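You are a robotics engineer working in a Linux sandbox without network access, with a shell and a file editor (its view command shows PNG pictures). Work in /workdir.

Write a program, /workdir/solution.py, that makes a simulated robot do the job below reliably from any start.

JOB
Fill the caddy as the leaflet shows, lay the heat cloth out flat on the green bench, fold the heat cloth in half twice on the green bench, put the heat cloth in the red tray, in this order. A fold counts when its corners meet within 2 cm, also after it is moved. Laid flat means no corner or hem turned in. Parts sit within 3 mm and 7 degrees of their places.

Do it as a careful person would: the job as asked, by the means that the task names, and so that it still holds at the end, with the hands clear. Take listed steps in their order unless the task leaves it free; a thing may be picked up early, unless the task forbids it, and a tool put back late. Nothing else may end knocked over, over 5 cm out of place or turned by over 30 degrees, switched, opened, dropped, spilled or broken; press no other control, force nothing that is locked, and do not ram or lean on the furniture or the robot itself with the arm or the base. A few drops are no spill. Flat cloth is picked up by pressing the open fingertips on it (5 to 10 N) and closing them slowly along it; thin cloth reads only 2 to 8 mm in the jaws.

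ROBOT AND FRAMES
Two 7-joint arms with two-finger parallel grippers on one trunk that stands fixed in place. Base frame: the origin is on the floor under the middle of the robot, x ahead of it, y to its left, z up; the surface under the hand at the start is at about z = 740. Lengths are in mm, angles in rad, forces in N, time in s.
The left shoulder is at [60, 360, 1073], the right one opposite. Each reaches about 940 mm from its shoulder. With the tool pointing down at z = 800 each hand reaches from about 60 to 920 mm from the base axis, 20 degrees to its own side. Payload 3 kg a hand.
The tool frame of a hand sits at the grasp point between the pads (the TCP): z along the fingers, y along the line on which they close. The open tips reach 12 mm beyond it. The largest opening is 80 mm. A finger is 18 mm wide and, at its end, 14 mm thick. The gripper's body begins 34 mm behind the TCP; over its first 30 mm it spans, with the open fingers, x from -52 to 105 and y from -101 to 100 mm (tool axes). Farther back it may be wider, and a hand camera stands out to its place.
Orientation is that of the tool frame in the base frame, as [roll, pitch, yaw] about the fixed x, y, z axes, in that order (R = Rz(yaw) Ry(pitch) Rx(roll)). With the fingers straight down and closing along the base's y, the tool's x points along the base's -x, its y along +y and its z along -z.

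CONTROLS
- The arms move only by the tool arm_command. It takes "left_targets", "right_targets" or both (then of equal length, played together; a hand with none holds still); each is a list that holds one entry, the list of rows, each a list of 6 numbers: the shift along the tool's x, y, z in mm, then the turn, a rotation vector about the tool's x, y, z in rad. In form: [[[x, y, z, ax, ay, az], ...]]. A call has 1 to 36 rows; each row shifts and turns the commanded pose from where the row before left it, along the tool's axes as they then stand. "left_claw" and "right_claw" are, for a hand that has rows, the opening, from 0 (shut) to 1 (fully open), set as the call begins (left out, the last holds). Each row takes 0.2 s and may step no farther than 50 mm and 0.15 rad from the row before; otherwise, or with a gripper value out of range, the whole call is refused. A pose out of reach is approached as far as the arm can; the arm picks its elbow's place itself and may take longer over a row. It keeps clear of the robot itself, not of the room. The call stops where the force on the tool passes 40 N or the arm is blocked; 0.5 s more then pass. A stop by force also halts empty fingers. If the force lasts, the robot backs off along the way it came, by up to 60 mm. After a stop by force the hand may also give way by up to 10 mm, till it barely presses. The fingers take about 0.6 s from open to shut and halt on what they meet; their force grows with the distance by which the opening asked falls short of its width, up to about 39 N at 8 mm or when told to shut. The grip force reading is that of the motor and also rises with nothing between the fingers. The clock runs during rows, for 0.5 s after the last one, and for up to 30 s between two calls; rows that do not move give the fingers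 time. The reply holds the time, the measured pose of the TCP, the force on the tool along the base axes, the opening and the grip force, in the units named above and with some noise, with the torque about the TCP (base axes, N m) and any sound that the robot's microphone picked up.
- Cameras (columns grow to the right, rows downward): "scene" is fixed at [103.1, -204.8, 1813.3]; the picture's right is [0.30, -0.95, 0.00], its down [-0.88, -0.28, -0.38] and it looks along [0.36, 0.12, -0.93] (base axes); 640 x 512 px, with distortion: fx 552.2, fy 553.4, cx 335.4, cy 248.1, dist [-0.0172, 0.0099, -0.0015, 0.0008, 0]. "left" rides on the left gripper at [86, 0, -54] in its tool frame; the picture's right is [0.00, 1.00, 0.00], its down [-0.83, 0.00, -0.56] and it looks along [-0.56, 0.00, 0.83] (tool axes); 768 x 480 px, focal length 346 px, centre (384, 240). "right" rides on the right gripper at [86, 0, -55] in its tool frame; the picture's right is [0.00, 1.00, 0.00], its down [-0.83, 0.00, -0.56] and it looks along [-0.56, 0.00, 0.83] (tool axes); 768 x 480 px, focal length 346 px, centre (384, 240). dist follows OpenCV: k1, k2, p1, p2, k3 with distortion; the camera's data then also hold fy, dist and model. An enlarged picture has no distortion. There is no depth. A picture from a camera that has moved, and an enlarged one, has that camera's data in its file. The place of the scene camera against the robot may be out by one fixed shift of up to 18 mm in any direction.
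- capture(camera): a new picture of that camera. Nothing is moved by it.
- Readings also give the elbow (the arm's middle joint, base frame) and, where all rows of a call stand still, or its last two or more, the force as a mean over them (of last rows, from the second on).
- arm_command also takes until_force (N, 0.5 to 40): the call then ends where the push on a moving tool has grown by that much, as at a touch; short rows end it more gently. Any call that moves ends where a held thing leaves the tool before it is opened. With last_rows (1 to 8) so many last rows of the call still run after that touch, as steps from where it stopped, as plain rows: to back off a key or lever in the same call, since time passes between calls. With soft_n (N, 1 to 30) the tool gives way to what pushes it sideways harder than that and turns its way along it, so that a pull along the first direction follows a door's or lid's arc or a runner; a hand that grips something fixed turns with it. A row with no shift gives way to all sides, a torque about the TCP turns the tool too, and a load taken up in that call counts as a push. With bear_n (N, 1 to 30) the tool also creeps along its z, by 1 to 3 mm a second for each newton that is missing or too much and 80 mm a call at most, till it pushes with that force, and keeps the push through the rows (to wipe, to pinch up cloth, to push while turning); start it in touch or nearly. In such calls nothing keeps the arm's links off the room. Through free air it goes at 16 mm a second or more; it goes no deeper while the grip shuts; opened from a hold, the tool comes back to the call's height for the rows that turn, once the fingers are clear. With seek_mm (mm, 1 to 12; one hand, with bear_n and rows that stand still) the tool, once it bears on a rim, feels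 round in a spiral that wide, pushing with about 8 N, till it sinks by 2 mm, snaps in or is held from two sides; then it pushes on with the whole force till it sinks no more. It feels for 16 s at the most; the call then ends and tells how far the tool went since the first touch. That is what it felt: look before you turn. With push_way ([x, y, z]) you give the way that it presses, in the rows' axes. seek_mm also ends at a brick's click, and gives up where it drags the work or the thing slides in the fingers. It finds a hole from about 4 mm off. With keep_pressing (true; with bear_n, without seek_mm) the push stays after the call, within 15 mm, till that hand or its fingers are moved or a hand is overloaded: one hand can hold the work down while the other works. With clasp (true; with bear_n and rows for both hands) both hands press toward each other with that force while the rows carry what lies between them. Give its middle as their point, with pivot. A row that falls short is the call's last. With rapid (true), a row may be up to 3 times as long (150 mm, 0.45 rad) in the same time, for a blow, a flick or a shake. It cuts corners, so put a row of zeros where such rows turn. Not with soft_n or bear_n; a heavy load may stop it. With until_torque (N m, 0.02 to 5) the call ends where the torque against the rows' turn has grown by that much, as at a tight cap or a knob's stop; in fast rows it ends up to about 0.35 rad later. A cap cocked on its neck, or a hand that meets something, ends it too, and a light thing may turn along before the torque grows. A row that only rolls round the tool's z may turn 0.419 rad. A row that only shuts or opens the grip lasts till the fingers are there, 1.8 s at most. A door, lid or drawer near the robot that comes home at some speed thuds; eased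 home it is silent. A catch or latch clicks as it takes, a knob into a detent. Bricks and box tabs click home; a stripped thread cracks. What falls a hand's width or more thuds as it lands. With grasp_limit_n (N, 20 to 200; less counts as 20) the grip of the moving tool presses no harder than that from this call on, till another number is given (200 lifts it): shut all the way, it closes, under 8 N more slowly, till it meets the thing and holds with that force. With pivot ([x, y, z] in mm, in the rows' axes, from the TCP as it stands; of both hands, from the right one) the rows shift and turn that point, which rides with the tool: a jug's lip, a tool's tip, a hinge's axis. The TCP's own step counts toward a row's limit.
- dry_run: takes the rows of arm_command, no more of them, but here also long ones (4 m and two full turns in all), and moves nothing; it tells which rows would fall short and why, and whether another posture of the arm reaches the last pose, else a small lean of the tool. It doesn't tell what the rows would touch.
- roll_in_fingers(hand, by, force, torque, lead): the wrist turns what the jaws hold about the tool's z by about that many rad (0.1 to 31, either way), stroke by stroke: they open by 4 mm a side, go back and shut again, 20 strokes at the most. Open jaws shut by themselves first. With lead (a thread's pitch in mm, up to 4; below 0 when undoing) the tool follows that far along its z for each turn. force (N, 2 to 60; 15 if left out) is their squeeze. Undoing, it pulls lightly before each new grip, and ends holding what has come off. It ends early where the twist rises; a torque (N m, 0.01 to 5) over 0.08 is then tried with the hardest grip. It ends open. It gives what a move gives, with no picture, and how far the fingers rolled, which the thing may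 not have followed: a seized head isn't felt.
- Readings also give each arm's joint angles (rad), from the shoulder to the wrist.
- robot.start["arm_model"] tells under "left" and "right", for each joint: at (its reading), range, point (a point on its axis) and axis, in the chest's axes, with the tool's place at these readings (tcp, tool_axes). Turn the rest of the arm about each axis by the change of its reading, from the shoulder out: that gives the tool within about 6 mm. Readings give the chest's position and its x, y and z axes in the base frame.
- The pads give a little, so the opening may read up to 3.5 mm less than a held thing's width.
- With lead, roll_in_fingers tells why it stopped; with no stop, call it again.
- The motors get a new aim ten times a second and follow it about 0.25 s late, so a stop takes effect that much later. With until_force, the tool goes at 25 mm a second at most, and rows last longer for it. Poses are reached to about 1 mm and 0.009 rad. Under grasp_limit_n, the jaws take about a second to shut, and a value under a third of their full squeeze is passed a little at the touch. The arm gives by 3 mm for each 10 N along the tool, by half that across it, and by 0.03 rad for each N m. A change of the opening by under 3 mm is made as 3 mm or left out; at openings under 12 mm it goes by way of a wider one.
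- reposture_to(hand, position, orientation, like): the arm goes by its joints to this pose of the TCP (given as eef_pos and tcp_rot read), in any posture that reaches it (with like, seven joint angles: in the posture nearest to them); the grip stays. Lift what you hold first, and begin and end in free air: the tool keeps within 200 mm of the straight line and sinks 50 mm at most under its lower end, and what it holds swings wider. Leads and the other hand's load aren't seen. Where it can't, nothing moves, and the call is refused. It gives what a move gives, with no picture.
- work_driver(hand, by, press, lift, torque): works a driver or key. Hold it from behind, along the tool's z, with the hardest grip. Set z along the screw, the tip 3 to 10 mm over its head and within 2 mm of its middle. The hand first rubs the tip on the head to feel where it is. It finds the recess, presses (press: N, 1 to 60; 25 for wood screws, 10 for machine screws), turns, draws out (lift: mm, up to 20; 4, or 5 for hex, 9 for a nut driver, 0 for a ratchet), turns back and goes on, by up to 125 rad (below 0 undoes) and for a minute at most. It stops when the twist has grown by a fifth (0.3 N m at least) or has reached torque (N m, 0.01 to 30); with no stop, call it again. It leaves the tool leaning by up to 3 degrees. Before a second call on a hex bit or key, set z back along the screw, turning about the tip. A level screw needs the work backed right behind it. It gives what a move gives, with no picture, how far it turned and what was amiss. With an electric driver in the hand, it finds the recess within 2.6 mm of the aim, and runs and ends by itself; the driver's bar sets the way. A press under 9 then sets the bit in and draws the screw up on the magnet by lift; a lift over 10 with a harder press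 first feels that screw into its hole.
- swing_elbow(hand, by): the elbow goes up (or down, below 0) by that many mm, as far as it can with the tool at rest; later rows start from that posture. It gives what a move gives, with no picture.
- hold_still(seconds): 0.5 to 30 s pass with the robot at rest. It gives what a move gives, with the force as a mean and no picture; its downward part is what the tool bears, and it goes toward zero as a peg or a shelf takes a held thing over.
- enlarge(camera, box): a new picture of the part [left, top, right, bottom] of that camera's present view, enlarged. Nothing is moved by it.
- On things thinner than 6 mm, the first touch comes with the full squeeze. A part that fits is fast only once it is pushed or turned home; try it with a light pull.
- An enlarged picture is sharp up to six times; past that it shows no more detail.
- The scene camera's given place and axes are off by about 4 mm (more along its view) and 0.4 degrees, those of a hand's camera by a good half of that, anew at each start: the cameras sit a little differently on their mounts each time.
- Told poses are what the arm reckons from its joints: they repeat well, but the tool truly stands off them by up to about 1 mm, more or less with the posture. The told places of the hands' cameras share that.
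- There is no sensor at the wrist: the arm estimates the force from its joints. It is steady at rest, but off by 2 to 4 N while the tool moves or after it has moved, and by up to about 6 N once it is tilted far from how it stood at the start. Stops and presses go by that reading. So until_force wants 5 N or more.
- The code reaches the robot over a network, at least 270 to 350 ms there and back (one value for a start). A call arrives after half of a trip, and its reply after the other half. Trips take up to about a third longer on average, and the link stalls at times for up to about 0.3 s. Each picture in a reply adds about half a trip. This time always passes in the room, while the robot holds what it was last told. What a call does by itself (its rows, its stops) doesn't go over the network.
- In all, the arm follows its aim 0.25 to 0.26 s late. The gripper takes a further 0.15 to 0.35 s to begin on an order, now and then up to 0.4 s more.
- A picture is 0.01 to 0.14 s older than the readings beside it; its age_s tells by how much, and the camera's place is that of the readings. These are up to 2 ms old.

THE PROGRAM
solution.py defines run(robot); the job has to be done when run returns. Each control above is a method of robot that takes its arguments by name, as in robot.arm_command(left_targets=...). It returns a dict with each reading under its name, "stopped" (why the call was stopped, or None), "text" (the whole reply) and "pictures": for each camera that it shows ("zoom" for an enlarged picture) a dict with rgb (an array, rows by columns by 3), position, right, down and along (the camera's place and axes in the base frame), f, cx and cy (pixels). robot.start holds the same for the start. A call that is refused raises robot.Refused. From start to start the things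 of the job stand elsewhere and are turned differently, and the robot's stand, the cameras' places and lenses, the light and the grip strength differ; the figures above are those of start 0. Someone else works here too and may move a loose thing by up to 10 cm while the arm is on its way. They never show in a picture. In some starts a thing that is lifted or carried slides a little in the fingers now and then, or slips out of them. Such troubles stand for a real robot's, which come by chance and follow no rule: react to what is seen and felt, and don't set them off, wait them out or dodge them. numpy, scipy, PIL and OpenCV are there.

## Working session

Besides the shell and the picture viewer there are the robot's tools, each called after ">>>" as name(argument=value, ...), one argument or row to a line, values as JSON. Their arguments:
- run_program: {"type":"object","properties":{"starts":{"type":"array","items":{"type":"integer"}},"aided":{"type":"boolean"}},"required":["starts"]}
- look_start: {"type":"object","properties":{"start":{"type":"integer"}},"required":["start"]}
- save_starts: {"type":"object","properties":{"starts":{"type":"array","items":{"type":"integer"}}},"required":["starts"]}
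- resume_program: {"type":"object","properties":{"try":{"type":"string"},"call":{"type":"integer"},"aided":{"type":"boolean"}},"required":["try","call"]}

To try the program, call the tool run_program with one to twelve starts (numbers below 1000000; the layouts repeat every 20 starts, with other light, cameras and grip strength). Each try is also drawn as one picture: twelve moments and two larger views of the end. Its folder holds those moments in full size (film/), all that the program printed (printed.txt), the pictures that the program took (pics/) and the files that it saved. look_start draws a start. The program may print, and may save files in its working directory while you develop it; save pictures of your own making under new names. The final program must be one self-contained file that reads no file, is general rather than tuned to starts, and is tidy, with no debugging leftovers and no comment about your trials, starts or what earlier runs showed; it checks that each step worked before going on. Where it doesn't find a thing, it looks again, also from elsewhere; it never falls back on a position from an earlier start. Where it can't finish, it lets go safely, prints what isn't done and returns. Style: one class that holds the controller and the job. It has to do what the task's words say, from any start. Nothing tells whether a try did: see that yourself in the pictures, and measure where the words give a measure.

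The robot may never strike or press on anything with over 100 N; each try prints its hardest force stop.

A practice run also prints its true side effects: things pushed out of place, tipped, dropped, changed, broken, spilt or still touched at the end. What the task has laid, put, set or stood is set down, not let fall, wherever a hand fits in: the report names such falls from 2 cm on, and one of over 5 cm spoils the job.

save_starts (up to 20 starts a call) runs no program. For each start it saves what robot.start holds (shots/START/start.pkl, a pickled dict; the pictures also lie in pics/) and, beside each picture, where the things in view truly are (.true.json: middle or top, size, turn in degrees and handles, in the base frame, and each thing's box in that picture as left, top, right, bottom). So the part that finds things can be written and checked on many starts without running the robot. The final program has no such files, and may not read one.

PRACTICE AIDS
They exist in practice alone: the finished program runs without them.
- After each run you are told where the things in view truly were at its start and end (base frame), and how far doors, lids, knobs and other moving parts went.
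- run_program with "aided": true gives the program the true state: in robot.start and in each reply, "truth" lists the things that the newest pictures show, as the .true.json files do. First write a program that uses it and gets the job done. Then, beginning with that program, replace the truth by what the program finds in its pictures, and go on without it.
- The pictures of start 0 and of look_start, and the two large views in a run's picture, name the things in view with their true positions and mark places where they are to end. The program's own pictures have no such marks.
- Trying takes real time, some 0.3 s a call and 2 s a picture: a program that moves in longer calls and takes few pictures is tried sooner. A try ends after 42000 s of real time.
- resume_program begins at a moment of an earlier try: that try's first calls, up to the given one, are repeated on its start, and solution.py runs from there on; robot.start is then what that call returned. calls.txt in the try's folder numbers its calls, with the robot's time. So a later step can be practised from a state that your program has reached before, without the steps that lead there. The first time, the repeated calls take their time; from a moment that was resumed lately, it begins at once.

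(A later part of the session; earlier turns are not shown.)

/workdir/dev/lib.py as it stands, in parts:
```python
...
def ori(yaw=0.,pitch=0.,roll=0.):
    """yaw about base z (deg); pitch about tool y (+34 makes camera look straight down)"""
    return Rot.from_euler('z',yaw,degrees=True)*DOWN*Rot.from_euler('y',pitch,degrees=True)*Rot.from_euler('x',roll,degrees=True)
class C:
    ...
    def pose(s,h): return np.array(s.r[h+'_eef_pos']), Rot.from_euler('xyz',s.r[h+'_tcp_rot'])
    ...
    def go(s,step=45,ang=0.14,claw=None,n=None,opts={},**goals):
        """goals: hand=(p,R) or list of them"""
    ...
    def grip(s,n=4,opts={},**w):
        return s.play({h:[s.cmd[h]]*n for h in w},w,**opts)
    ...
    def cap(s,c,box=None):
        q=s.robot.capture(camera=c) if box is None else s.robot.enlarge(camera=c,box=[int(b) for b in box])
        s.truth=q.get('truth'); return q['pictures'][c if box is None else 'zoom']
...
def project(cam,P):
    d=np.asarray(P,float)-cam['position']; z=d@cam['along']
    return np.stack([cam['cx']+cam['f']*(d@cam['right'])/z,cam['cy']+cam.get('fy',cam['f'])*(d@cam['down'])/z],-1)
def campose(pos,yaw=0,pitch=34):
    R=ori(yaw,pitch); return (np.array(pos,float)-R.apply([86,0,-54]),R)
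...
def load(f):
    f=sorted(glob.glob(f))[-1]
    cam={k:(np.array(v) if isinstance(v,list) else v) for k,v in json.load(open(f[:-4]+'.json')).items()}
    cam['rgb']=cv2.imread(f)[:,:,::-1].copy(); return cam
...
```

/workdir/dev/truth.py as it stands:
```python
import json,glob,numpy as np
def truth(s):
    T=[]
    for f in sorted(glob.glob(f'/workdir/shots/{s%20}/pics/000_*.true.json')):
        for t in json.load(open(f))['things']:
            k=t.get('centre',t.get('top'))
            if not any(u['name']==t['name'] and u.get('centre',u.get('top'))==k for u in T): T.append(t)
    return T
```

View /workdir/v/m.png

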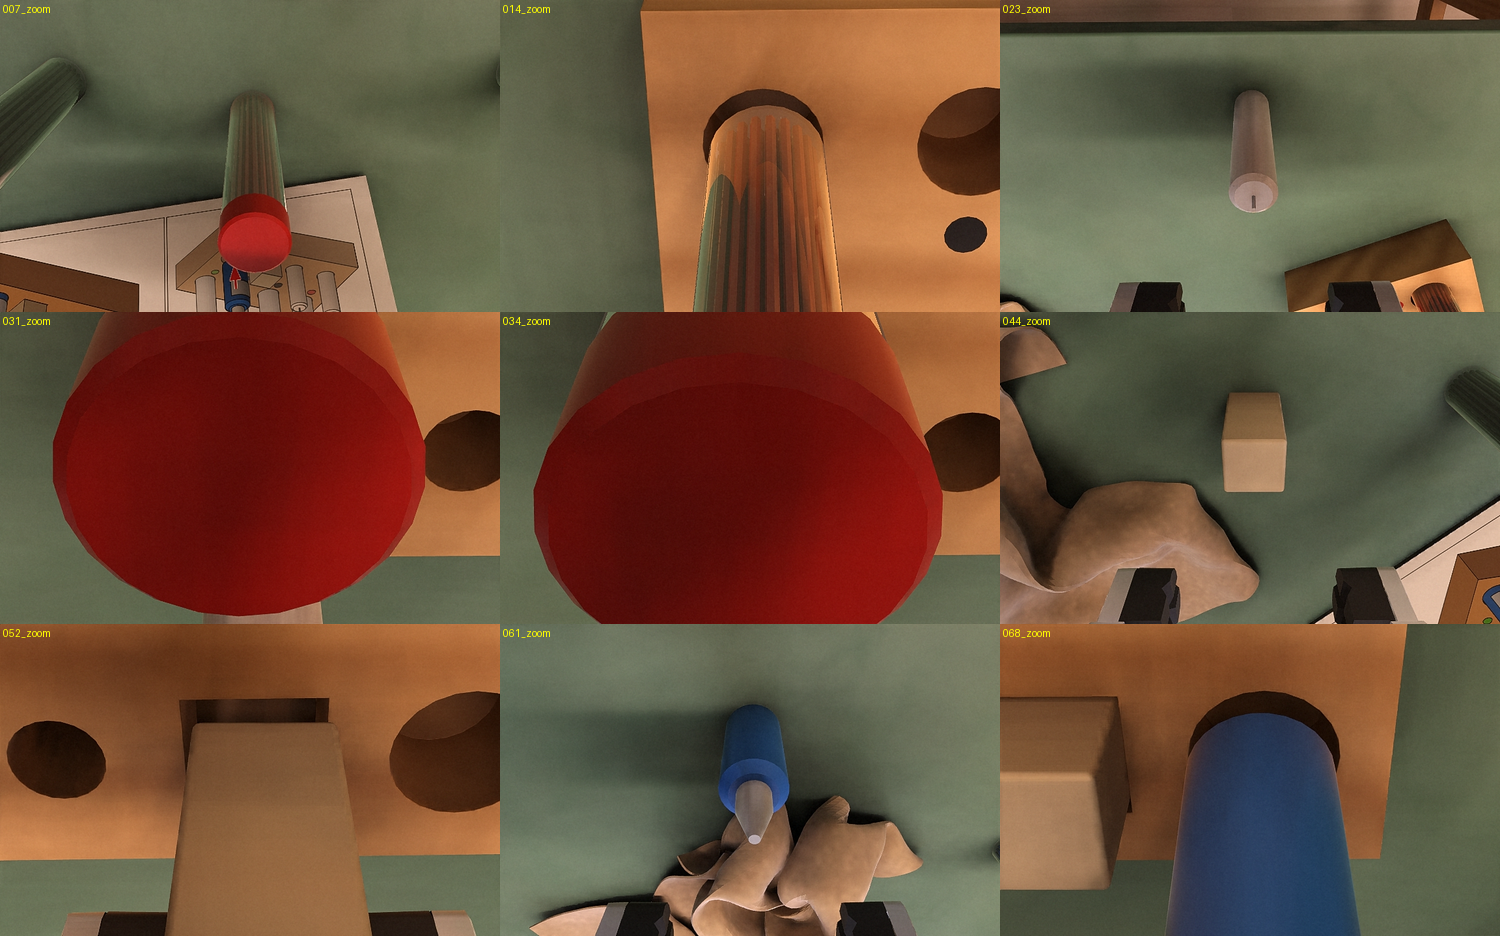

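```bash
cd /workdir
cat > solution.py <<'EOF'
import sys,os; sys.path.insert(0,'/workdir/dev')
from lib import *
from truth import truth
import pickle
def run(robot):
    c=C(robot); s=int(os.getcwd().split('start')[-1]); T=truth(s); D=[]
    M=np.array([t for t in T if t['name']=='wooden caddy'][0]['centre'],float)
    def keep(tag,cam):
        D.append(dict(tag=tag,cam={k:(cv2.imencode('.png',v)[1] if k=='rgb' else v) for k,v in cam.items()},r={k:v for k,v in c.r.items() if k.startswith('left')},truth=c.truth))
    def zoom(P,half,full):
        p,R=c.pose('left'); cam=dict(position=p+R.apply([86,0,-54]),right=R.apply([0,1,0]),down=R.apply([-.829,0,-.559]),along=R.apply([-.559,0,.829]),f=full['f'],cx=384,cy=240)
        q=project(cam,P); r=half*full['f']/np.dot(P-cam['position'],cam['along'])
        return c.cap('left',[max(0,q[0]-r*1.6),max(0,q[1]-r),min(768,q[0]+r*1.6),min(480,q[1]+r)])
    def at(P,z): return np.array([P[0],P[1],z],float)
    c.go(right=([400,-450,1100],None),left=(at(c.cmd['left'][0],1130),None))
    for x,y,p in((450,-20,34),(450,250,34),(450,520,34),(570,540,15),(570,300,15),(570,60,15)):
        c.go(left=campose([x,y,1230],0,p)); full=c.cap('left'); keep('survey',full)
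    for yaw,z in((0,1040),(0,930),(-90,930),(-180,930)):
        R=ori(yaw); P=at(M,z)+R.apply([25,0,0])
        c.go(left=[(at(P,max(z,c.cmd['left'][0][2])),R),(P,R)],ang=0.149); c.grip(left=80,n=1); keep('cal',zoom(at(M,774),90,full))
    c.go(left=[(at(M,1000),ori(-90)),(at(M,1000),ori(0))])
    for t in T:
        if t['name'].split()[-1] in('tube','candle','block','bottle'):
            P=np.array(t['centre'],float)
            c.go(left=[(at(P,930),None),(at(P,max(895,t['foot_top_z'][1]+65)),None)],claw=dict(left=40)); c.grip(left=40,n=1)
            keep(t['name'],zoom(at(P,P[2]),70,full))
            if c.cmd['left'][0][2]<900: c.go(left=(at(P,930),None))
    os.makedirs('/workdir/data',exist_ok=True); pickle.dump(D,open(f'/workdir/data/p{s}.pkl','wb'))
    print(s,full['f'],{k:v for k,v in full.items() if k!='rgb'})
EOF
```

```text
(no output)
```

>>> run_program(
  starts=[0,1,2,3],
  aided=true,
)

```text
start 0: the program ran to its end; ended at 77 s after 52 calls; force stops 0; side effects: none; picture: runs/027_start0/film.png
truly, at the start (base frame, mm): wooden caddy middle [434.0, 250.0, 757.0], turned 25.0 degrees; green stringer tube middle [587.0, 342.0, 797.0], turned -82.0 degrees; red stringer tube middle [608.0, 216.0, 797.0], turned -75.0 degrees; blue stringer tube middle [428.0, 53.0, 797.0], turned -102.0 degrees; black stringer tube middle [591.0, 126.0, 797.0], turned -124.0 degrees; short candle middle [283.0, 350.0, 779.0], turned -97.0 degrees; short candle middle [257.0, 141.0, 779.0], turned -62.0 degrees; candle block middle [532.0, 37.0, 765.0], turned -132.0 degrees; glue bottle middle [347.0, -111.0, 784.0], turned 85.0 degrees; heat cloth middle [491.0, -115.0, 759.0], its own corners [[451.0, -11.0, 741.0], [424.0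, -156.0, 753.0], [492.0, -268.0, 753.0], [606.0, -71.0, 741.0]], 37% lying open; green bench top [570.0, -107.0, 740.0], turned 90.0 degrees; kit tray top [440.0, -485.0, 744.0], turned -90.0 degrees; red tray middle [440.0, -485.0, 755.0], turned -90.0 degrees; leaflet middle [771.0, 85.0, 873.0], turned -80.0 degrees
truly, at the end (base frame, mm): wooden caddy middle [434.0, 250.0, 757.0], turned 25.0 degrees; green stringer tube middle [587.0, 342.0, 797.0], turned -82.0 degrees; red stringer tube middle [608.0, 216.0, 797.0], turned -75.0 degrees; blue stringer tube middle [428.0, 53.0, 797.0], turned -102.0 degrees; black stringer tube middle [591.0, 126.0, 797.0], turned -124.0 degrees; short candle middle [283.0, 350.0, 779.0], turned -97.0 degrees; short candle middle [257.0, 141.0, 779.0], turned -62.0 degrees; candle block middle [532.0, 37.0, 765.0], turned -132.0 degrees; glue bottle middle [347.0, -111.0, 784.0], turned 85.0 degrees; heat cloth middle [491.0, -115.0, 759.0], its own corners [[451.0, -11.0, 741.0], [424.0, -156.0, 753.0], [492.0, -268.0, 753.0], [606.0, -71.0, 741.0]], 37% lying open; green bench top [570.0, -107.0, 740.0], turned 90.0 degrees; kit tray top [440.0, -485.0, 744.0], turned -90.0 degrees; red tray middle [440.0, -485.0, 755.0], turned -90.0 degrees
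   >> ['left hand out of reach, approached as far as the arm can: row 9 (row 9: joint 2, 4 at its end (1 is at the shoulder); short by 28.0 mm and 0.0 rad)']
   short [(array([306.6, 333. , 928.6]), array([283., 350., 895.]))]
   >> ["left hand out of reach, approached as far as the arm can: row 1 (row 1: the arm would meet the robot's body; short by 29.0 mm and 0.0 rad)"]
   short [(array([304. , 321.7, 929. ]), array([257., 141., 895.]))]
0 346.1 {'position': array([ 571.6,   60.5, 1231.2]), 'right': array([-0.,  1., -0.]), 'down': array([0.9, 0. , 0.3]), 'along': array([ 0.3,  0. , -0.9]), 'f': 346.1, 'cx': 384.0, 'cy': 240.0, 'age_s': 0.027}

start 1: the program ran to its end; ended at 81 s after 54 calls; force stops 0; side effects: none; picture: runs/027_start1/film.png
truly, at the start (base frame, mm): wooden caddy middle [623.0, 441.0, 757.0], turned 170.0 degrees; green stringer tube middle [615.0, 309.0, 797.0], turned -89.0 degrees; red stringer tube middle [674.0, 297.0, 797.0], turned -68.0 degrees; blue stringer tube middle [591.0, 164.0, 797.0], turned -65.0 degrees; black stringer tube middle [718.0, 58.0, 797.0], turned -79.0 degrees; short candle middle [504.0, 272.0, 779.0], turned -123.0 degrees; short candle middle [383.0, 342.0, 779.0], turned -121.0 degrees; candle block middle [603.0, 235.0, 765.0], turned 101.0 degrees; glue bottle middle [425.0, 175.0, 784.0], turned -49.0 degrees; heat cloth middle [546.0, -107.0, 760.0], its own corners [[539.0, -5.0, 741.0], [491.0, -136.0, 753.0], [505.0, -260.0, 762.0], [667.0, -60.0, 741.0]], 37% lying open; green bench top [670.0, -57.0, 740.0], turned 90.0 degrees; kit tray top [540.0, -435.0, 744.0], turned -90.0 degrees; red tray middle [540.0, -435.0, 755.0], turned -90.0 degrees; leaflet middle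 [867.0, 214.0, 873.0], turned -89.0 degrees
truly, at the end (base frame, mm): wooden caddy middle [623.0, 441.0, 757.0], turned 170.0 degrees; green stringer tube middle [615.0, 309.0, 797.0], turned -89.0 degrees; red stringer tube middle [674.0, 297.0, 797.0], turned -68.0 degrees; blue stringer tube middle [591.0, 164.0, 797.0], turned -65.0 degrees; black stringer tube middle [718.0, 58.0, 797.0], turned -79.0 degrees; short candle middle [504.0, 272.0, 779.0], turned -123.0 degrees; candle block middle [603.0, 235.0, 765.0], turned 101.0 degrees; glue bottle middle [425.0, 175.0, 784.0], turned -49.0 degrees; heat cloth middle [546.0, -107.0, 760.0], its own corners [[539.0, -5.0, 741.0], [491.0, -136.0, 753.0], [505.0, -260.0, 762.0], [667.0, -60.0, 741.0]], 37% lying open; green bench top [670.0, -57.0, 740.0], turned 90.0 degrees; kit tray top [540.0, -435.0, 744.0], turned -90.0 degrees; red tray middle [540.0, -435.0, 755.0], turned -90.0 degrees; leaflet middle [867.0, 214.0, 873.0], turned -89.0 degrees
1 346.1 {'position': array([ 570.4,   62.8, 1231.2]), 'right': array([ 0.,  1., -0.]), 'down': array([ 0.9, -0. ,  0.3]), 'along': array([ 0.3, -0. , -0.9]), 'f': 346.1, 'cx': 384.0, 'cy': 240.0, 'age_s': 0.12}

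start 2: the program ran to its end; ended at 78 s after 54 calls; force stops 0; side effects: none; picture: runs/027_start2/film.png
truly, at the start (base frame, mm): wooden caddy middle [596.0, 367.0, 757.0], turned 86.0 degrees; green stringer tube middle [702.0, 461.0, 797.0], turned -86.0 degrees; red stringer tube middle [698.0, 403.0, 797.0], turned -86.0 degrees; blue stringer tube middle [702.0, 346.0, 797.0], turned -56.0 degrees; black stringer tube middle [728.0, 124.0, 797.0], turned -104.0 degrees; short candle middle [531.0, 549.0, 779.0], turned -94.0 degrees; short candle middle [591.0, 499.0, 779.0], turned -55.0 degrees; candle block middle [506.0, 127.0, 765.0], turned -53.0 degrees; glue bottle middle [572.0, 576.0, 784.0], turned -99.0 degrees; heat cloth middle [589.0, 22.0, 760.0], its own corners [[553.0, 127.0, 747.0], [508.0, 3.0, 746.0], [546.0, -110.0, 741.0], [729.0, 63.0, 741.0]], 34% lying open; green bench top [720.0, 43.0, 740.0], turned 90.0 degrees; kit tray top [590.0, -335.0, 744.0], turned -90.0 degrees; red tray middle [590.0, -335.0, 755.0], turned -90.0 degrees
truly, at the end (base frame, mm): wooden caddy middle [596.0, 367.0, 757.0], turned 86.0 degrees; green stringer tube middle [702.0, 461.0, 797.0], turned -86.0 degrees; red stringer tube middle [698.0, 403.0, 797.0], turned -86.0 degrees; blue stringer tube middle [702.0, 346.0, 797.0], turned -56.0 degrees; black stringer tube middle [728.0, 124.0, 797.0], turned -104.0 degrees; short candle middle [531.0, 549.0, 779.0], turned -94.0 degrees; short candle middle [591.0, 499.0, 779.0], turned -55.0 degrees; candle block middle [506.0, 127.0, 765.0], turned -53.0 degrees; glue bottle middle [572.0, 576.0, 784.0], turned -99.0 degrees; heat cloth middle [589.0, 22.0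, 760.0], its own corners [[553.0, 127.0, 747.0], [508.0, 3.0, 746.0], [546.0, -110.0, 741.0], [729.0, 63.0, 741.0]], 34% lying open; green bench top [720.0, 43.0, 740.0], turned 90.0 degrees; kit tray top [590.0, -335.0, 744.0], turned -90.0 degrees; leaflet middle [875.0, 409.0, 873.0], turned -97.0 degrees; red tray middle [590.0, -335.0, 755.0], turned -90.0 degrees
2 346.1 {'position': array([ 569.6,   61.6, 1231.4]), 'right': array([0., 1., 0.]), 'down': array([ 0.9, -0. ,  0.3]), 'along': array([ 0.3,  0. , -0.9]), 'f': 346.1, 'cx': 384.0, 'cy': 240.0, 'age_s': 0.081}

start 3: the program ran to its end; ended at 79 s after 53 calls; force stops 0; side effects: none; picture: runs/027_start3/film.png
truly, at the start (base frame, mm): wooden caddy middle [455.0, 296.0, 757.0], turned -107.0 degrees; green stringer tube middle [437.0, 440.0, 797.0], turned -109.0 degrees; red stringer tube middle [579.0, 364.0, 797.0], turned -104.0 degrees; blue stringer tube middle [564.0, 216.0, 797.0], turned -107.0 degrees; black stringer tube middle [669.0, 171.0, 797.0], turned -62.0 degrees; short candle middle [345.0, 414.0, 779.0], turned -54.0 degrees; short candle middle [426.0, 501.0, 779.0], turned -60.0 degrees; candle block middle [261.0, 315.0, 765.0], turned -32.0 degrees; glue bottle middle [310.0, 159.0, 784.0], turned 168.0 degrees; heat cloth middle [496.0, 13.0, 762.0], its own corners [[455.0, 98.0, 749.0], [431.0, -33.0, 743.0], [518.0, -133.0, 741.0], [519.0, 81.0, 741.0]], 29% lying open; green bench top [570.0, 43.0, 740.0], turned 90.0 degrees; kit tray top [440.0, -335.0, 744.0], turned -90.0 degrees; leaflet middle [713.0, 423.0, 873.0], turned -91.0 degrees; red tray middle [440.0, -335.0, 755.0], turned -90.0 degrees
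truly, at the end (base frame, mm): wooden caddy middle [455.0, 296.0, 757.0], turned -107.0 degrees; green stringer tube middle [437.0, 440.0, 797.0], turned -109.0 degrees; red stringer tube middle [579.0, 364.0, 797.0], turned -104.0 degrees; blue stringer tube middle [564.0, 216.0, 797.0], turned -107.0 degrees; black stringer tube middle [669.0, 171.0, 797.0], turned -62.0 degrees; short candle middle [345.0, 414.0, 779.0], turned -54.0 degrees; short candle middle [426.0, 501.0, 779.0], turned -60.0 degrees; candle block middle [261.0, 315.0, 765.0], turned -32.0 degrees; glue bottle middle [310.0, 159.0, 784.0], turned 168.0 degrees; heat cloth middle [496.0, 13.0, 762.0], its own corners [[455.0, 98.0, 749.0], [431.0, -33.0, 743.0], [518.0, -133.0, 741.0], [519.0, 81.0, 741.0]], 29% lying open; green bench top [570.0, 43.0, 740.0], turned 90.0 degrees; kit tray top [440.0, -335.0, 744.0], turned -90.0 degrees; red tray middle [440.0, -335.0, 755.0], turned -90.0 degrees
   >> ['left hand out of reach, approached as far as the arm can: row 5 (row 5: joint 2, 4 at its end (1 is at the shoulder); short by 28.0 mm and 0.0 rad)']
   short [(array([307.2, 366. , 930.2]), array([261., 315., 895.]))]
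3 346.1 {'position': array([ 568.8,   59.6, 1230.9]), 'right': array([-0.,  1., -0.]), 'down': array([0.9, 0. , 0.3]), 'along': array([ 0.3, -0. , -0.9]), 'f': 346.1, 'cx': 384.0, 'cy': 240.0, 'age_s': 0.029}
```

```bash
ls -la /workdir/data; df -h /workdir | tail -1
```

```text
total 33144
drwxr-xr-x 2 agent agent    4096 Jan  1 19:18 .
drwxr-xr-x 9 agent agent    4096 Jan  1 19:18 ..
-rw-r--r-- 1 agent agent 9029097 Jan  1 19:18 p0.pkl
-rw-r--r-- 1 agent agent 7753919 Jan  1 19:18 p1.pkl
-rw-r--r-- 1 agent agent 9508135 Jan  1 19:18 p2.pkl
-rw-r--r-- 1 agent agent 7626932 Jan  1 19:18 p3.pkl
/dev/vda        252G  1.7G   80G   3% /
```

```bash
cd /workdir; cat > dev/data.py <<'EOF'
import pickle,cv2,numpy as np
def data(s):
    D=pickle.load(open(f'/workdir/data/p{s}.pkl','rb'))
    for d in D: d['cam']['rgb']=cv2.imdecode(d['cam']['rgb'],1)
    return D
def sheet(ims,cols,W,name='/workdir/v/m.png'):
    ims=[cv2.resize(i,(W,int(i.shape[0]*W/i.shape[1])),interpolation=cv2.INTER_AREA) for i in ims]; H=max(i.shape[0] for i in ims)
    M=np.zeros((H*((len(ims)+cols-1)//cols),W*cols,3),np.uint8)
    for k,i in enumerate(ims): M[k//cols*H:k//cols*H+i.shape[0],k%cols*W:(k%cols+1)*W]=i if i.ndim==3 else i[...,None]
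    cv2.imwrite(name,M[:,:,::-1])
EOF
python - <<'EOF'
import sys; sys.path.insert(0,'/workdir/dev')
from data import *
D=data(3); sheet([d['cam']['rgb'] for d in D[:6]]+[d['cam']['rgb'] for d in D[7:10]],3,600)
for d in D: print(d['tag'],np.round(d['r']['left_joint angles'],2))
EOF
```

```text
survey [0.27 0.41 0.42 1.36 0.21 1.86 0.71]
survey [-0.03  0.03  0.22  1.82  0.11  1.87  0.2 ]
survey [-0.26  0.07 -0.02  1.78 -0.16  1.87 -0.28]
survey [-0.26  0.33 -0.02  1.37 -0.06  1.69 -0.28]
survey [-0.02  0.25  0.13  1.49 -0.    1.66  0.11]
survey [0.27 0.52 0.25 1.1  0.   1.76 0.51]
cal [ 0.04 -0.5   0.13  2.65  0.08  0.99  0.11]
cal [ 0.03 -0.27  0.15  2.78  0.07  0.63  0.12]
cal [ 0.2  -0.2  -0.11  2.72 -0.04  0.63 -1.44]
cal [ 0.39 -0.13 -0.24  2.63 -0.05  0.64 -2.95]
green stringer tube [-0.19 -0.21 -0.02  2.76 -0.    0.58 -0.2 ]
red stringer tube [-0.09  0.14  0.09  2.33 -0.02  0.67  0.01]
blue stringer tube [ 0.08  0.16  0.2   2.31 -0.05  0.68  0.31]
black stringer tube [ 0.13  0.45  0.18  1.87 -0.11  0.83  0.37]
short candle [ 0.37 -0.54 -0.76  3.03 -0.65  0.62  0.24]
short candle [ 0.62 -0.22 -1.05  2.74 -0.38  0.54 -0.1 ]
candle block [-1.02 -1.72  1.3   3.03  1.31  1.75 -0.92]
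glue bottle [-0.53 -1.44  1.45  2.84  1.42  1.49 -0.23]
```

View /workdir/v/m.png

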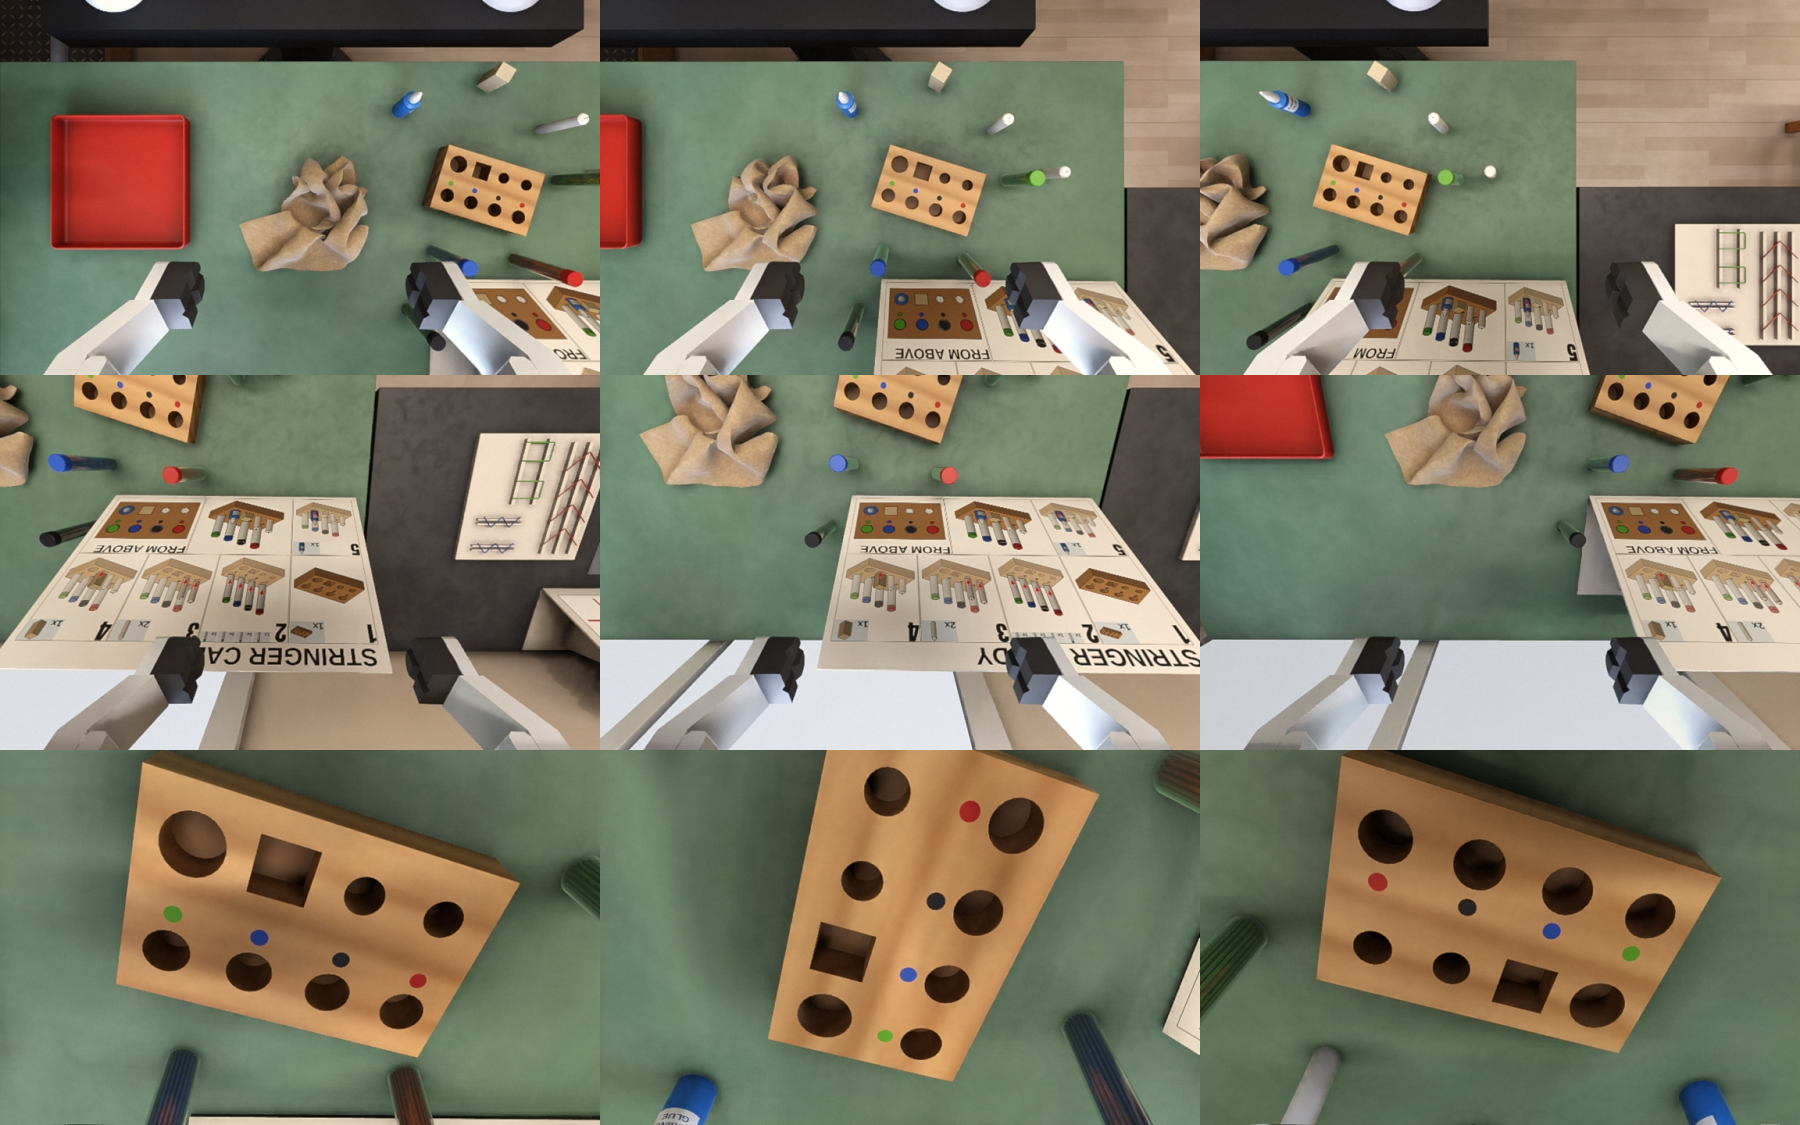

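```bash
cd /workdir
python - <<'EOF'
s=open('/workdir/solution.py').read()
s=s.replace("""c.go(left=[(at(P,930),None),(at(P,max(895,t['foot_top_z'][1]+65)),None)],claw=dict(left=40))""","""R=ori(np.degrees(np.arctan2(P[1]-360,P[0]-60))*.7,25 if np.hypot(P[0]-60,P[1]-360)<330 else 0)
            c.go(left=[(at(P,930),R),(at(P,max(895,t['foot_top_z'][1]+65)),None)],claw=dict(left=40))""").replace("    print(s,full['f'],{k:v for k,v in full.items() if k!='rgb'})\n","")
open('/workdir/solution.py','w').write(s)
EOF
```

```text
(no output)
```

>>> run_program(
  starts=[24,25,27,29,30,32,34,37,39],
  aided=true,
)

```text
start 24: the program ran to its end; ended at 77 s after 54 calls; force stops 0; side effects: none; picture: runs/028_start24/film.png
truly, at the start (base frame, mm): wooden caddy middle [451.0, 182.0, 757.0], turned 85.0 degrees; green stringer tube middle [710.0, 236.0, 797.0], turned -69.0 degrees; red stringer tube middle [616.0, 190.0, 797.0], turned -118.0 degrees; blue stringer tube middle [639.0, 236.0, 797.0], turned -107.0 degrees; black stringer tube middle [556.0, 89.0, 797.0], turned -58.0 degrees; short candle middle [382.0, 335.0, 779.0], turned -106.0 degrees; short candle middle [522.0, 311.0, 779.0], turned -74.0 degrees; candle block middle [358.0, 236.0, 765.0], turned 84.0 degrees; glue bottle middle [470.0, 465.0, 784.0], turned 47.0 degrees; heat cloth middle [550.0, -50.0, 760.0], its own corners [[518.0, 44.0, 748.0], [477.0, -81.0, 742.0], [569.0, -206.0, 741.0], [650.0, 24.0, 741.0]], 32% lying open; green bench top [670.0, -57.0, 740.0], turned 90.0 degrees; kit tray top [540.0, -435.0, 744.0], turned -90.0 degrees; red tray middle [540.0, -435.0, 755.0], turned -90.0 degrees; leaflet middle [847.0, 226.0, 873.0], turned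 -92.0 degrees
truly, at the end (base frame, mm): wooden caddy middle [451.0, 182.0, 757.0], turned 85.0 degrees; green stringer tube middle [710.0, 236.0, 797.0], turned -69.0 degrees; red stringer tube middle [616.0, 190.0, 797.0], turned -118.0 degrees; blue stringer tube middle [639.0, 236.0, 797.0], turned -107.0 degrees; black stringer tube middle [556.0, 89.0, 797.0], turned -58.0 degrees; short candle middle [382.0, 335.0, 779.0], turned -106.0 degrees; short candle middle [522.0, 311.0, 779.0], turned -74.0 degrees; candle block middle [358.0, 236.0, 765.0], turned 84.0 degrees; glue bottle middle [470.0, 465.0, 784.0], turned 47.0 degrees; heat cloth middle [550.0, -50.0, 760.0], its own corners [[518.0, 44.0, 748.0], [477.0, -81.0, 742.0], [569.0, -206.0, 741.0], [650.0, 24.0, 741.0]], 32% lying open; green bench top [670.0, -57.0, 740.0], turned 90.0 degrees; kit tray top [540.0, -435.0, 744.0], turned -90.0 degrees; red tray middle [540.0, -435.0, 755.0], turned -90.0 degrees

start 25: the program ran to its end; ended at 77 s after 54 calls; force stops 0; side effects: none; picture: runs/028_start25/film.png
truly, at the start (base frame, mm): wooden caddy middle [531.0, 165.0, 757.0], turned 81.0 degrees; green stringer tube middle [609.0, 420.0, 797.0], turned -71.0 degrees; red stringer tube middle [620.0, 305.0, 797.0], turned -116.0 degrees; blue stringer tube middle [691.0, 158.0, 797.0], turned -70.0 degrees; black stringer tube middle [665.0, 112.0, 797.0], turned -74.0 degrees; short candle middle [464.0, 464.0, 779.0], turned -91.0 degrees; short candle middle [431.0, 255.0, 779.0], turned -122.0 degrees; candle block middle [650.0, 478.0, 765.0], turned 20.0 degrees; glue bottle middle [556.0, 418.0, 784.0], turned -143.0 degrees; heat cloth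 middle [563.0, -28.0, 759.0], its own corners [[559.0, 71.0, 750.0], [470.0, -29.0, 741.0], [527.0, -171.0, 741.0], [660.0, -26.0, 741.0]], 38% lying open; green bench top [670.0, -7.0, 740.0], turned 90.0 degrees; kit tray top [540.0, -385.0, 744.0], turned -90.0 degrees; red tray middle [540.0, -385.0, 755.0], turned -90.0 degrees; leaflet middle [833.0, 195.0, 873.0], turned -88.0 degrees
truly, at the end (base frame, mm): wooden caddy middle [531.0, 165.0, 757.0], turned 81.0 degrees; green stringer tube middle [609.0, 420.0, 797.0], turned -71.0 degrees; red stringer tube middle [620.0, 305.0, 797.0], turned -116.0 degrees; blue stringer tube middle [691.0, 158.0, 797.0], turned -70.0 degrees; black stringer tube middle [665.0, 112.0, 797.0], turned -74.0 degrees; short candle middle [464.0, 464.0, 779.0], turned -91.0 degrees; short candle middle [431.0, 255.0, 779.0], turned -122.0 degrees; candle block middle [650.0, 478.0, 765.0], turned 20.0 degrees; glue bottle middle [556.0, 418.0, 784.0], turned -143.0 degrees; heat cloth middle [563.0, -28.0, 759.0], its own corners [[559.0, 71.0, 750.0], [470.0, -29.0, 741.0], [527.0, -171.0, 741.0], [660.0, -26.0, 741.0]], 38% lying open; green bench top [670.0, -7.0, 740.0], turned 90.0 degrees; kit tray top [540.0, -385.0, 744.0], turned -90.0 degrees; leaflet middle [833.0, 195.0, 873.0], turned -88.0 degrees; red tray middle [540.0, -385.0, 755.0], turned -90.0 degrees

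start 27: the program ran to its end; ended at 79 s after 54 calls; force stops 0; side effects: none; picture: runs/028_start27/film.png
truly, at the start (base frame, mm): wooden caddy middle [425.0, 160.0, 757.0], turned -64.0 degrees; green stringer tube middle [485.0, 374.0, 797.0], turned -63.0 degrees; red stringer tube middle [594.0, 285.0, 797.0], turned -114.0 degrees; blue stringer tube middle [574.0, 229.0, 797.0], turned -60.0 degrees; black stringer tube middle [554.0, 113.0, 797.0], turned -92.0 degrees; short candle middle [424.0, 359.0, 779.0], turned -79.0 degrees; short candle middle [279.0, 314.0, 779.0], turned -125.0 degrees; candle block middle [618.0, 75.0, 765.0], turned 82.0 degrees; glue bottle middle [508.0, 303.0, 784.0], turned 15.0 degrees; heat cloth middle [498.0, -114.0, 763.0], its own corners [[503.0, -34.0, 741.0], [423.0, -134.0, 741.0], [492.0, -257.0, 741.0], [569.0, -38.0, 741.0]], 26% lying open; green bench top [570.0, -57.0, 740.0], turned 90.0 degrees; kit tray top [440.0, -435.0, 744.0], turned -90.0 degrees; leaflet middle [774.0, 292.0, 873.0], turned -85.0 degrees; red tray middle [440.0, -435.0, 755.0], turned -90.0 degrees
truly, at the end (base frame, mm): wooden caddy middle [425.0, 160.0, 757.0], turned -64.0 degrees; green stringer tube middle [485.0, 374.0, 797.0], turned -63.0 degrees; red stringer tube middle [594.0, 285.0, 797.0], turned -114.0 degrees; blue stringer tube middle [574.0, 229.0, 797.0], turned -60.0 degrees; black stringer tube middle [554.0, 113.0, 797.0], turned -92.0 degrees; short candle middle [424.0, 359.0, 779.0], turned -79.0 degrees; short candle middle [279.0, 314.0, 779.0], turned -125.0 degrees; candle block middle [618.0, 75.0, 765.0], turned 82.0 degrees; glue bottle middle [508.0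, 303.0, 784.0], turned 15.0 degrees; heat cloth middle [498.0, -114.0, 763.0], its own corners [[503.0, -34.0, 741.0], [423.0, -134.0, 741.0], [492.0, -257.0, 741.0], [569.0, -38.0, 741.0]], 26% lying open; green bench top [570.0, -57.0, 740.0], turned 90.0 degrees; kit tray top [440.0, -435.0, 744.0], turned -90.0 degrees; leaflet middle [774.0, 292.0, 873.0], turned -85.0 degrees; red tray middle [440.0, -435.0, 755.0], turned -90.0 degrees

start 29: the program ran to its end; ended at 79 s after 54 calls; force stops 0; side effects: none; picture: runs/028_start29/film.png
truly, at the start (base frame, mm): wooden caddy middle [580.0, 441.0, 757.0], turned 126.0 degrees; green stringer tube middle [741.0, 432.0, 797.0], turned -65.0 degrees; red stringer tube middle [730.0, 391.0, 797.0], turned -91.0 degrees; blue stringer tube middle [643.0, 191.0, 797.0], turned -107.0 degrees; black stringer tube middle [755.0, 119.0, 797.0], turned -72.0 degrees; short candle middle [448.0, 495.0, 779.0], turned -93.0 degrees; short candle middle [440.0, 378.0, 779.0], turned -80.0 degrees; candle block middle [577.0, 227.0, 765.0], turned -7.0 degrees; glue bottle middle [508.0, 84.0, 784.0], turned -35.0 degrees; heat cloth middle [610.0, 59.0, 759.0], its own corners [[569.0, 108.0, 741.0], [542.0, 26.0, 744.0], [646.0, -66.0, 741.0], [699.0, 174.0, 741.0]], 32% lying open; green bench top [720.0, 43.0, 740.0], turned 90.0 degrees; kit tray top [590.0, -335.0, 744.0], turned -90.0 degrees; red tray middle [590.0, -335.0, 755.0], turned -90.0 degrees
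truly, at the end (base frame, mm): wooden caddy middle [580.0, 441.0, 757.0], turned 126.0 degrees; green stringer tube middle [741.0, 432.0, 797.0], turned -65.0 degrees; red stringer tube middle [730.0, 391.0, 797.0], turned -91.0 degrees; blue stringer tube middle [643.0, 191.0, 797.0], turned -107.0 degrees; black stringer tube middle [755.0, 119.0, 797.0], turned -72.0 degrees; short candle middle [448.0, 495.0, 779.0], turned -93.0 degrees; short candle middle [440.0, 378.0, 779.0], turned -80.0 degrees; candle block middle [577.0, 227.0, 765.0], turned -7.0 degrees; glue bottle middle [508.0, 84.0, 784.0], turned -35.0 degrees; heat cloth middle [610.0, 59.0, 759.0], its own corners [[569.0, 108.0, 741.0], [542.0, 26.0, 744.0], [646.0, -66.0, 741.0], [699.0, 174.0, 741.0]], 32% lying open; green bench top [720.0, 43.0, 740.0], turned 90.0 degrees; kit tray top [590.0, -335.0, 744.0], turned -90.0 degrees; red tray middle [590.0, -335.0, 755.0], turned -90.0 degrees

start 30: the program ran to its end; ended at 76 s after 54 calls; force stops 0; side effects: none; picture: runs/028_start30/film.png
truly, at the start (base frame, mm): wooden caddy middle [469.0, 394.0, 757.0], turned 88.0 degrees; green stringer tube middle [564.0, 405.0, 797.0], turned -91.0 degrees; red stringer tube middle [567.0, 348.0, 797.0], turned -87.0 degrees; blue stringer tube middle [515.0, 185.0, 797.0], turned -56.0 degrees; black stringer tube middle [507.0, 238.0, 797.0], turned -64.0 degrees; short candle middle [290.0, 385.0, 779.0], turned -112.0 degrees; short candle middle [366.0, 433.0, 779.0], turned -116.0 degrees; candle block middle [412.0, 204.0, 765.0], turned -146.0 degrees; glue bottle middle [269.0, 275.0, 784.0], turned 101.0 degrees; heat cloth middle [508.0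, -64.0, 759.0], its own corners [[496.0, -3.0, 741.0], [446.0, -122.0, 747.0], [509.0, -206.0, 741.0], [565.0, 8.0, 741.0]], 30% lying open; green bench top [570.0, -7.0, 740.0], turned 90.0 degrees; kit tray top [440.0, -385.0, 744.0], turned -90.0 degrees; leaflet middle [709.0, 362.0, 873.0], turned -87.0 degrees; red tray middle [440.0, -385.0, 755.0], turned -90.0 degrees
truly, at the end (base frame, mm): wooden caddy middle [469.0, 394.0, 757.0], turned 88.0 degrees; green stringer tube middle [564.0, 405.0, 797.0], turned -91.0 degrees; red stringer tube middle [567.0, 348.0, 797.0], turned -87.0 degrees; blue stringer tube middle [515.0, 185.0, 797.0], turned -56.0 degrees; black stringer tube middle [507.0, 238.0, 797.0], turned -64.0 degrees; short candle middle [290.0, 385.0, 779.0], turned -112.0 degrees; short candle middle [366.0, 433.0, 779.0], turned -116.0 degrees; candle block middle [412.0, 204.0, 765.0], turned -146.0 degrees; glue bottle middle [269.0, 275.0, 784.0], turned 101.0 degrees; heat cloth middle [508.0, -64.0, 759.0], its own corners [[496.0, -3.0, 741.0], [446.0, -122.0, 747.0], [509.0, -206.0, 741.0], [565.0, 8.0, 741.0]], 30% lying open; green bench top [570.0, -7.0, 740.0], turned 90.0 degrees; kit tray top [440.0, -385.0, 744.0], turned -90.0 degrees; red tray middle [440.0, -385.0, 755.0], turned -90.0 degrees

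start 32: the program ran to its end; ended at 76 s after 54 calls; force stops 0; side effects: none; picture: runs/028_start32/film.png
truly, at the start (base frame, mm): wooden caddy middle [472.0, 296.0, 757.0], turned -10.0 degrees; green stringer tube middle [581.0, 469.0, 797.0], turned -111.0 degrees; red stringer tube middle [610.0, 372.0, 797.0], turned -72.0 degrees; blue stringer tube middle [611.0, 309.0, 797.0], turned -105.0 degrees; black stringer tube middle [620.0, 246.0, 797.0], turned -100.0 degrees; short candle middle [458.0, 559.0, 779.0], turned -105.0 degrees; short candle middle [402.0, 422.0, 779.0], turned -64.0 degrees; candle block middle [449.0, 185.0, 765.0], turned 178.0 degrees; glue bottle middle [509.0, 158.0, 784.0], turned -104.0 degrees; heat cloth middle [556.0, -5.0, 760.0], its own corners [[575.0, 80.0, 741.0], [473.0, -22.0, 741.0], [504.0, -140.0, 741.0], [664.0, 49.0, 769.0]], 31% lying open; green bench top [620.0, 43.0, 740.0], turned 90.0 degrees; kit tray top [490.0, -335.0, 744.0], turned -90.0 degrees; leaflet middle [751.0, 258.0, 873.0], turned -91.0 degrees; red tray middle [490.0, -335.0, 755.0], turned -90.0 degrees
truly, at the end (base frame, mm): wooden caddy middle [472.0, 296.0, 757.0], turned -10.0 degrees; green stringer tube middle [581.0, 469.0, 797.0], turned -111.0 degrees; red stringer tube middle [610.0, 372.0, 797.0], turned -72.0 degrees; blue stringer tube middle [611.0, 309.0, 797.0], turned -105.0 degrees; black stringer tube middle [620.0, 246.0, 797.0], turned -100.0 degrees; short candle middle [402.0, 422.0, 779.0], turned -64.0 degrees; candle block middle [449.0, 185.0, 765.0], turned 178.0 degrees; glue bottle middle [509.0, 158.0, 784.0], turned -104.0 degrees; heat cloth middle [556.0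, -5.0, 760.0], its own corners [[575.0, 80.0, 741.0], [473.0, -22.0, 741.0], [504.0, -140.0, 741.0], [664.0, 49.0, 769.0]], 31% lying open; green bench top [620.0, 43.0, 740.0], turned 90.0 degrees; kit tray top [490.0, -335.0, 744.0], turned -90.0 degrees; leaflet middle [751.0, 258.0, 873.0], turned -91.0 degrees; red tray middle [490.0, -335.0, 755.0], turned -90.0 degrees

start 34: the program ran to its end; ended at 80 s after 54 calls; force stops 0; side effects: none; picture: runs/028_start34/film.png
truly, at the start (base frame, mm): wooden caddy middle [510.0, 473.0, 757.0], turned 88.0 degrees; green stringer tube middle [600.0, 276.0, 797.0], turned -82.0 degrees; red stringer tube middle [542.0, 294.0, 797.0], turned -83.0 degrees; blue stringer tube middle [667.0, 150.0, 797.0], turned -113.0 degrees; black stringer tube middle [661.0, 247.0, 797.0], turned -76.0 degrees; short candle middle [417.0, 463.0, 779.0], turned -115.0 degrees; short candle middle [429.0, 338.0, 779.0], turned -78.0 degrees; candle block middle [605.0, 424.0, 765.0], turned 99.0 degrees; glue bottle middle [537.0, 239.0, 784.0], turned 91.0 degrees; heat cloth middle [547.0, -54.0, 759.0], its own corners [[515.0, 38.0, 748.0], [447.0, -61.0, 751.0], [546.0, -197.0, 741.0], [639.0, -23.0, 741.0]], 34% lying open; green bench top [670.0, -7.0, 740.0], turned 90.0 degrees; kit tray top [540.0, -385.0, 744.0], turned -90.0 degrees; red tray middle [540.0, -385.0, 755.0], turned -90.0 degrees; leaflet middle [850.0, 299.0, 873.0], turned -101.0 degrees
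truly, at the end (base frame, mm): wooden caddy middle [510.0, 473.0, 757.0], turned 88.0 degrees; green stringer tube middle [600.0, 276.0, 797.0], turned -82.0 degrees; red stringer tube middle [542.0, 294.0, 797.0], turned -83.0 degrees; blue stringer tube middle [667.0, 150.0, 797.0], turned -113.0 degrees; black stringer tube middle [661.0, 247.0, 797.0], turned -76.0 degrees; short candle middle [417.0, 463.0, 779.0], turned -115.0 degrees; short candle middle [429.0, 338.0, 779.0], turned -78.0 degrees; candle block middle [605.0, 424.0, 765.0], turned 99.0 degrees; glue bottle middle [537.0, 239.0, 784.0], turned 91.0 degrees; heat cloth middle [547.0, -54.0, 759.0], its own corners [[515.0, 38.0, 748.0], [447.0, -61.0, 751.0], [546.0, -197.0, 741.0], [639.0, -23.0, 741.0]], 34% lying open; green bench top [670.0, -7.0, 740.0], turned 90.0 degrees; kit tray top [540.0, -385.0, 744.0], turned -90.0 degrees; leaflet middle [850.0, 299.0, 873.0], turned -101.0 degrees; red tray middle [540.0, -385.0, 755.0], turned -90.0 degrees

start 37: the program ran to its end; ended at 81 s after 54 calls; force stops 0; side effects: none; picture: runs/028_start37/film.png
truly, at the start (base frame, mm): wooden caddy middle [512.0, 123.0, 757.0], turned 175.0 degrees; green stringer tube middle [654.0, 380.0, 797.0], turned -55.0 degrees; red stringer tube middle [596.0, 215.0, 797.0], turned -72.0 degrees; blue stringer tube middle [625.0, 321.0, 797.0], turned -81.0 degrees; black stringer tube middle [775.0, 93.0, 797.0], turned -86.0 degrees; short candle middle [499.0, 435.0, 779.0], turned -122.0 degrees; short candle middle [500.0, 377.0, 779.0], turned -97.0 degrees; candle block middle [413.0, 454.0, 765.0], turned -136.0 degrees; glue bottle middle [628.0,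 451.0, 784.0], turned 21.0 degrees; heat cloth middle [622.0, -56.0, 759.0], its own corners [[585.0, 23.0, 746.0], [533.0, -115.0, 741.0], [651.0, -112.0, 769.0], [701.0, -35.0, 741.0]], 32% lying open; green bench top [670.0, -7.0, 740.0], turned 90.0 degrees; kit tray top [540.0, -385.0, 744.0], turned -90.0 degrees; leaflet middle [835.0, 365.0, 873.0], turned -97.0 degrees; red tray middle [540.0, -385.0, 755.0], turned -90.0 degrees
truly, at the end (base frame, mm): wooden caddy middle [512.0, 123.0, 757.0], turned 175.0 degrees; green stringer tube middle [654.0, 380.0, 797.0], turned -55.0 degrees; red stringer tube middle [596.0, 215.0, 797.0], turned -72.0 degrees; blue stringer tube middle [625.0, 321.0, 797.0], turned -81.0 degrees; black stringer tube middle [775.0, 93.0, 797.0], turned -86.0 degrees; short candle middle [499.0, 435.0, 779.0], turned -122.0 degrees; short candle middle [500.0, 377.0, 779.0], turned -97.0 degrees; candle block middle [413.0, 454.0, 765.0], turned -136.0 degrees; glue bottle middle [628.0, 451.0, 784.0], turned 21.0 degrees; heat cloth middle [622.0, -56.0, 759.0], its own corners [[585.0, 23.0, 746.0], [533.0, -115.0, 741.0], [651.0, -112.0, 769.0], [701.0, -35.0, 741.0]], 32% lying open; green bench top [670.0, -7.0, 740.0], turned 90.0 degrees; kit tray top [540.0, -385.0, 744.0], turned -90.0 degrees; leaflet middle [835.0, 365.0, 873.0], turned -97.0 degrees; red tray middle [540.0, -385.0, 755.0], turned -90.0 degrees

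start 39: the program ran to its end; ended at 80 s after 54 calls; force stops 0; side effects: none; picture: runs/028_start39/film.png
truly, at the start (base frame, mm): wooden caddy middle [578.0, 426.0, 757.0], turned 76.0 degrees; green stringer tube middle [776.0, 330.0, 797.0], turned -57.0 degrees; red stringer tube middle [631.0, 206.0, 797.0], turned -79.0 degrees; blue stringer tube middle [681.0, 282.0, 797.0], turned -117.0 degrees; black stringer tube middle [722.0, 161.0, 797.0], turned -107.0 degrees; short candle middle [415.0, 391.0, 779.0], turned -85.0 degrees; short candle middle [462.0, 390.0, 779.0], turned -52.0 degrees; candle block middle [571.0, 244.0, 765.0], turned -140.0 degrees; glue bottle middle [776.0, 179.0, 784.0], turned 174.0 degrees; heat cloth middle [570.0, -36.0, 760.0], its own corners [[539.0, 56.0, 749.0], [489.0, -58.0, 742.0], [560.0, -187.0, 741.0], [682.0, 15.0, 741.0]], 32% lying open; green bench top [720.0, -7.0, 740.0], turned 90.0 degrees; kit tray top [590.0, -385.0, 744.0], turned -90.0 degrees; red tray middle [590.0, -385.0, 755.0], turned -90.0 degrees
truly, at the end (base frame, mm): wooden caddy middle [578.0, 426.0, 757.0], turned 76.0 degrees; green stringer tube middle [776.0, 330.0, 797.0], turned -57.0 degrees; red stringer tube middle [631.0, 206.0, 797.0], turned -79.0 degrees; blue stringer tube middle [681.0, 282.0, 797.0], turned -117.0 degrees; black stringer tube middle [722.0, 161.0, 797.0], turned -107.0 degrees; short candle middle [415.0, 391.0, 779.0], turned -85.0 degrees; short candle middle [462.0, 390.0, 779.0], turned -52.0 degrees; candle block middle [571.0, 244.0, 765.0], turned -140.0 degrees; glue bottle middle [776.0, 179.0, 784.0], turned 174.0 degrees; heat cloth middle [570.0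, -36.0, 760.0], its own corners [[539.0, 56.0, 749.0], [489.0, -58.0, 742.0], [560.0, -187.0, 741.0], [682.0, 15.0, 741.0]], 32% lying open; green bench top [720.0, -7.0, 740.0], turned 90.0 degrees; kit tray top [590.0, -385.0, 744.0], turned -90.0 degrees; leaflet middle [925.0, 229.0, 873.0], turned -91.0 degrees; red tray middle [590.0, -385.0, 755.0], turned -90.0 degrees
```

```bash
cd /workdir; python - <<'EOF'
import sys; sys.path.insert(0,'/workdir/dev')
from data import *
sheet([data(s)[k]['cam']['rgb'] for s in (1,24,25,27,29,30,32,34,37,39) for k in (1,4)],4,480)
EOF
```

```text
(no output)
```

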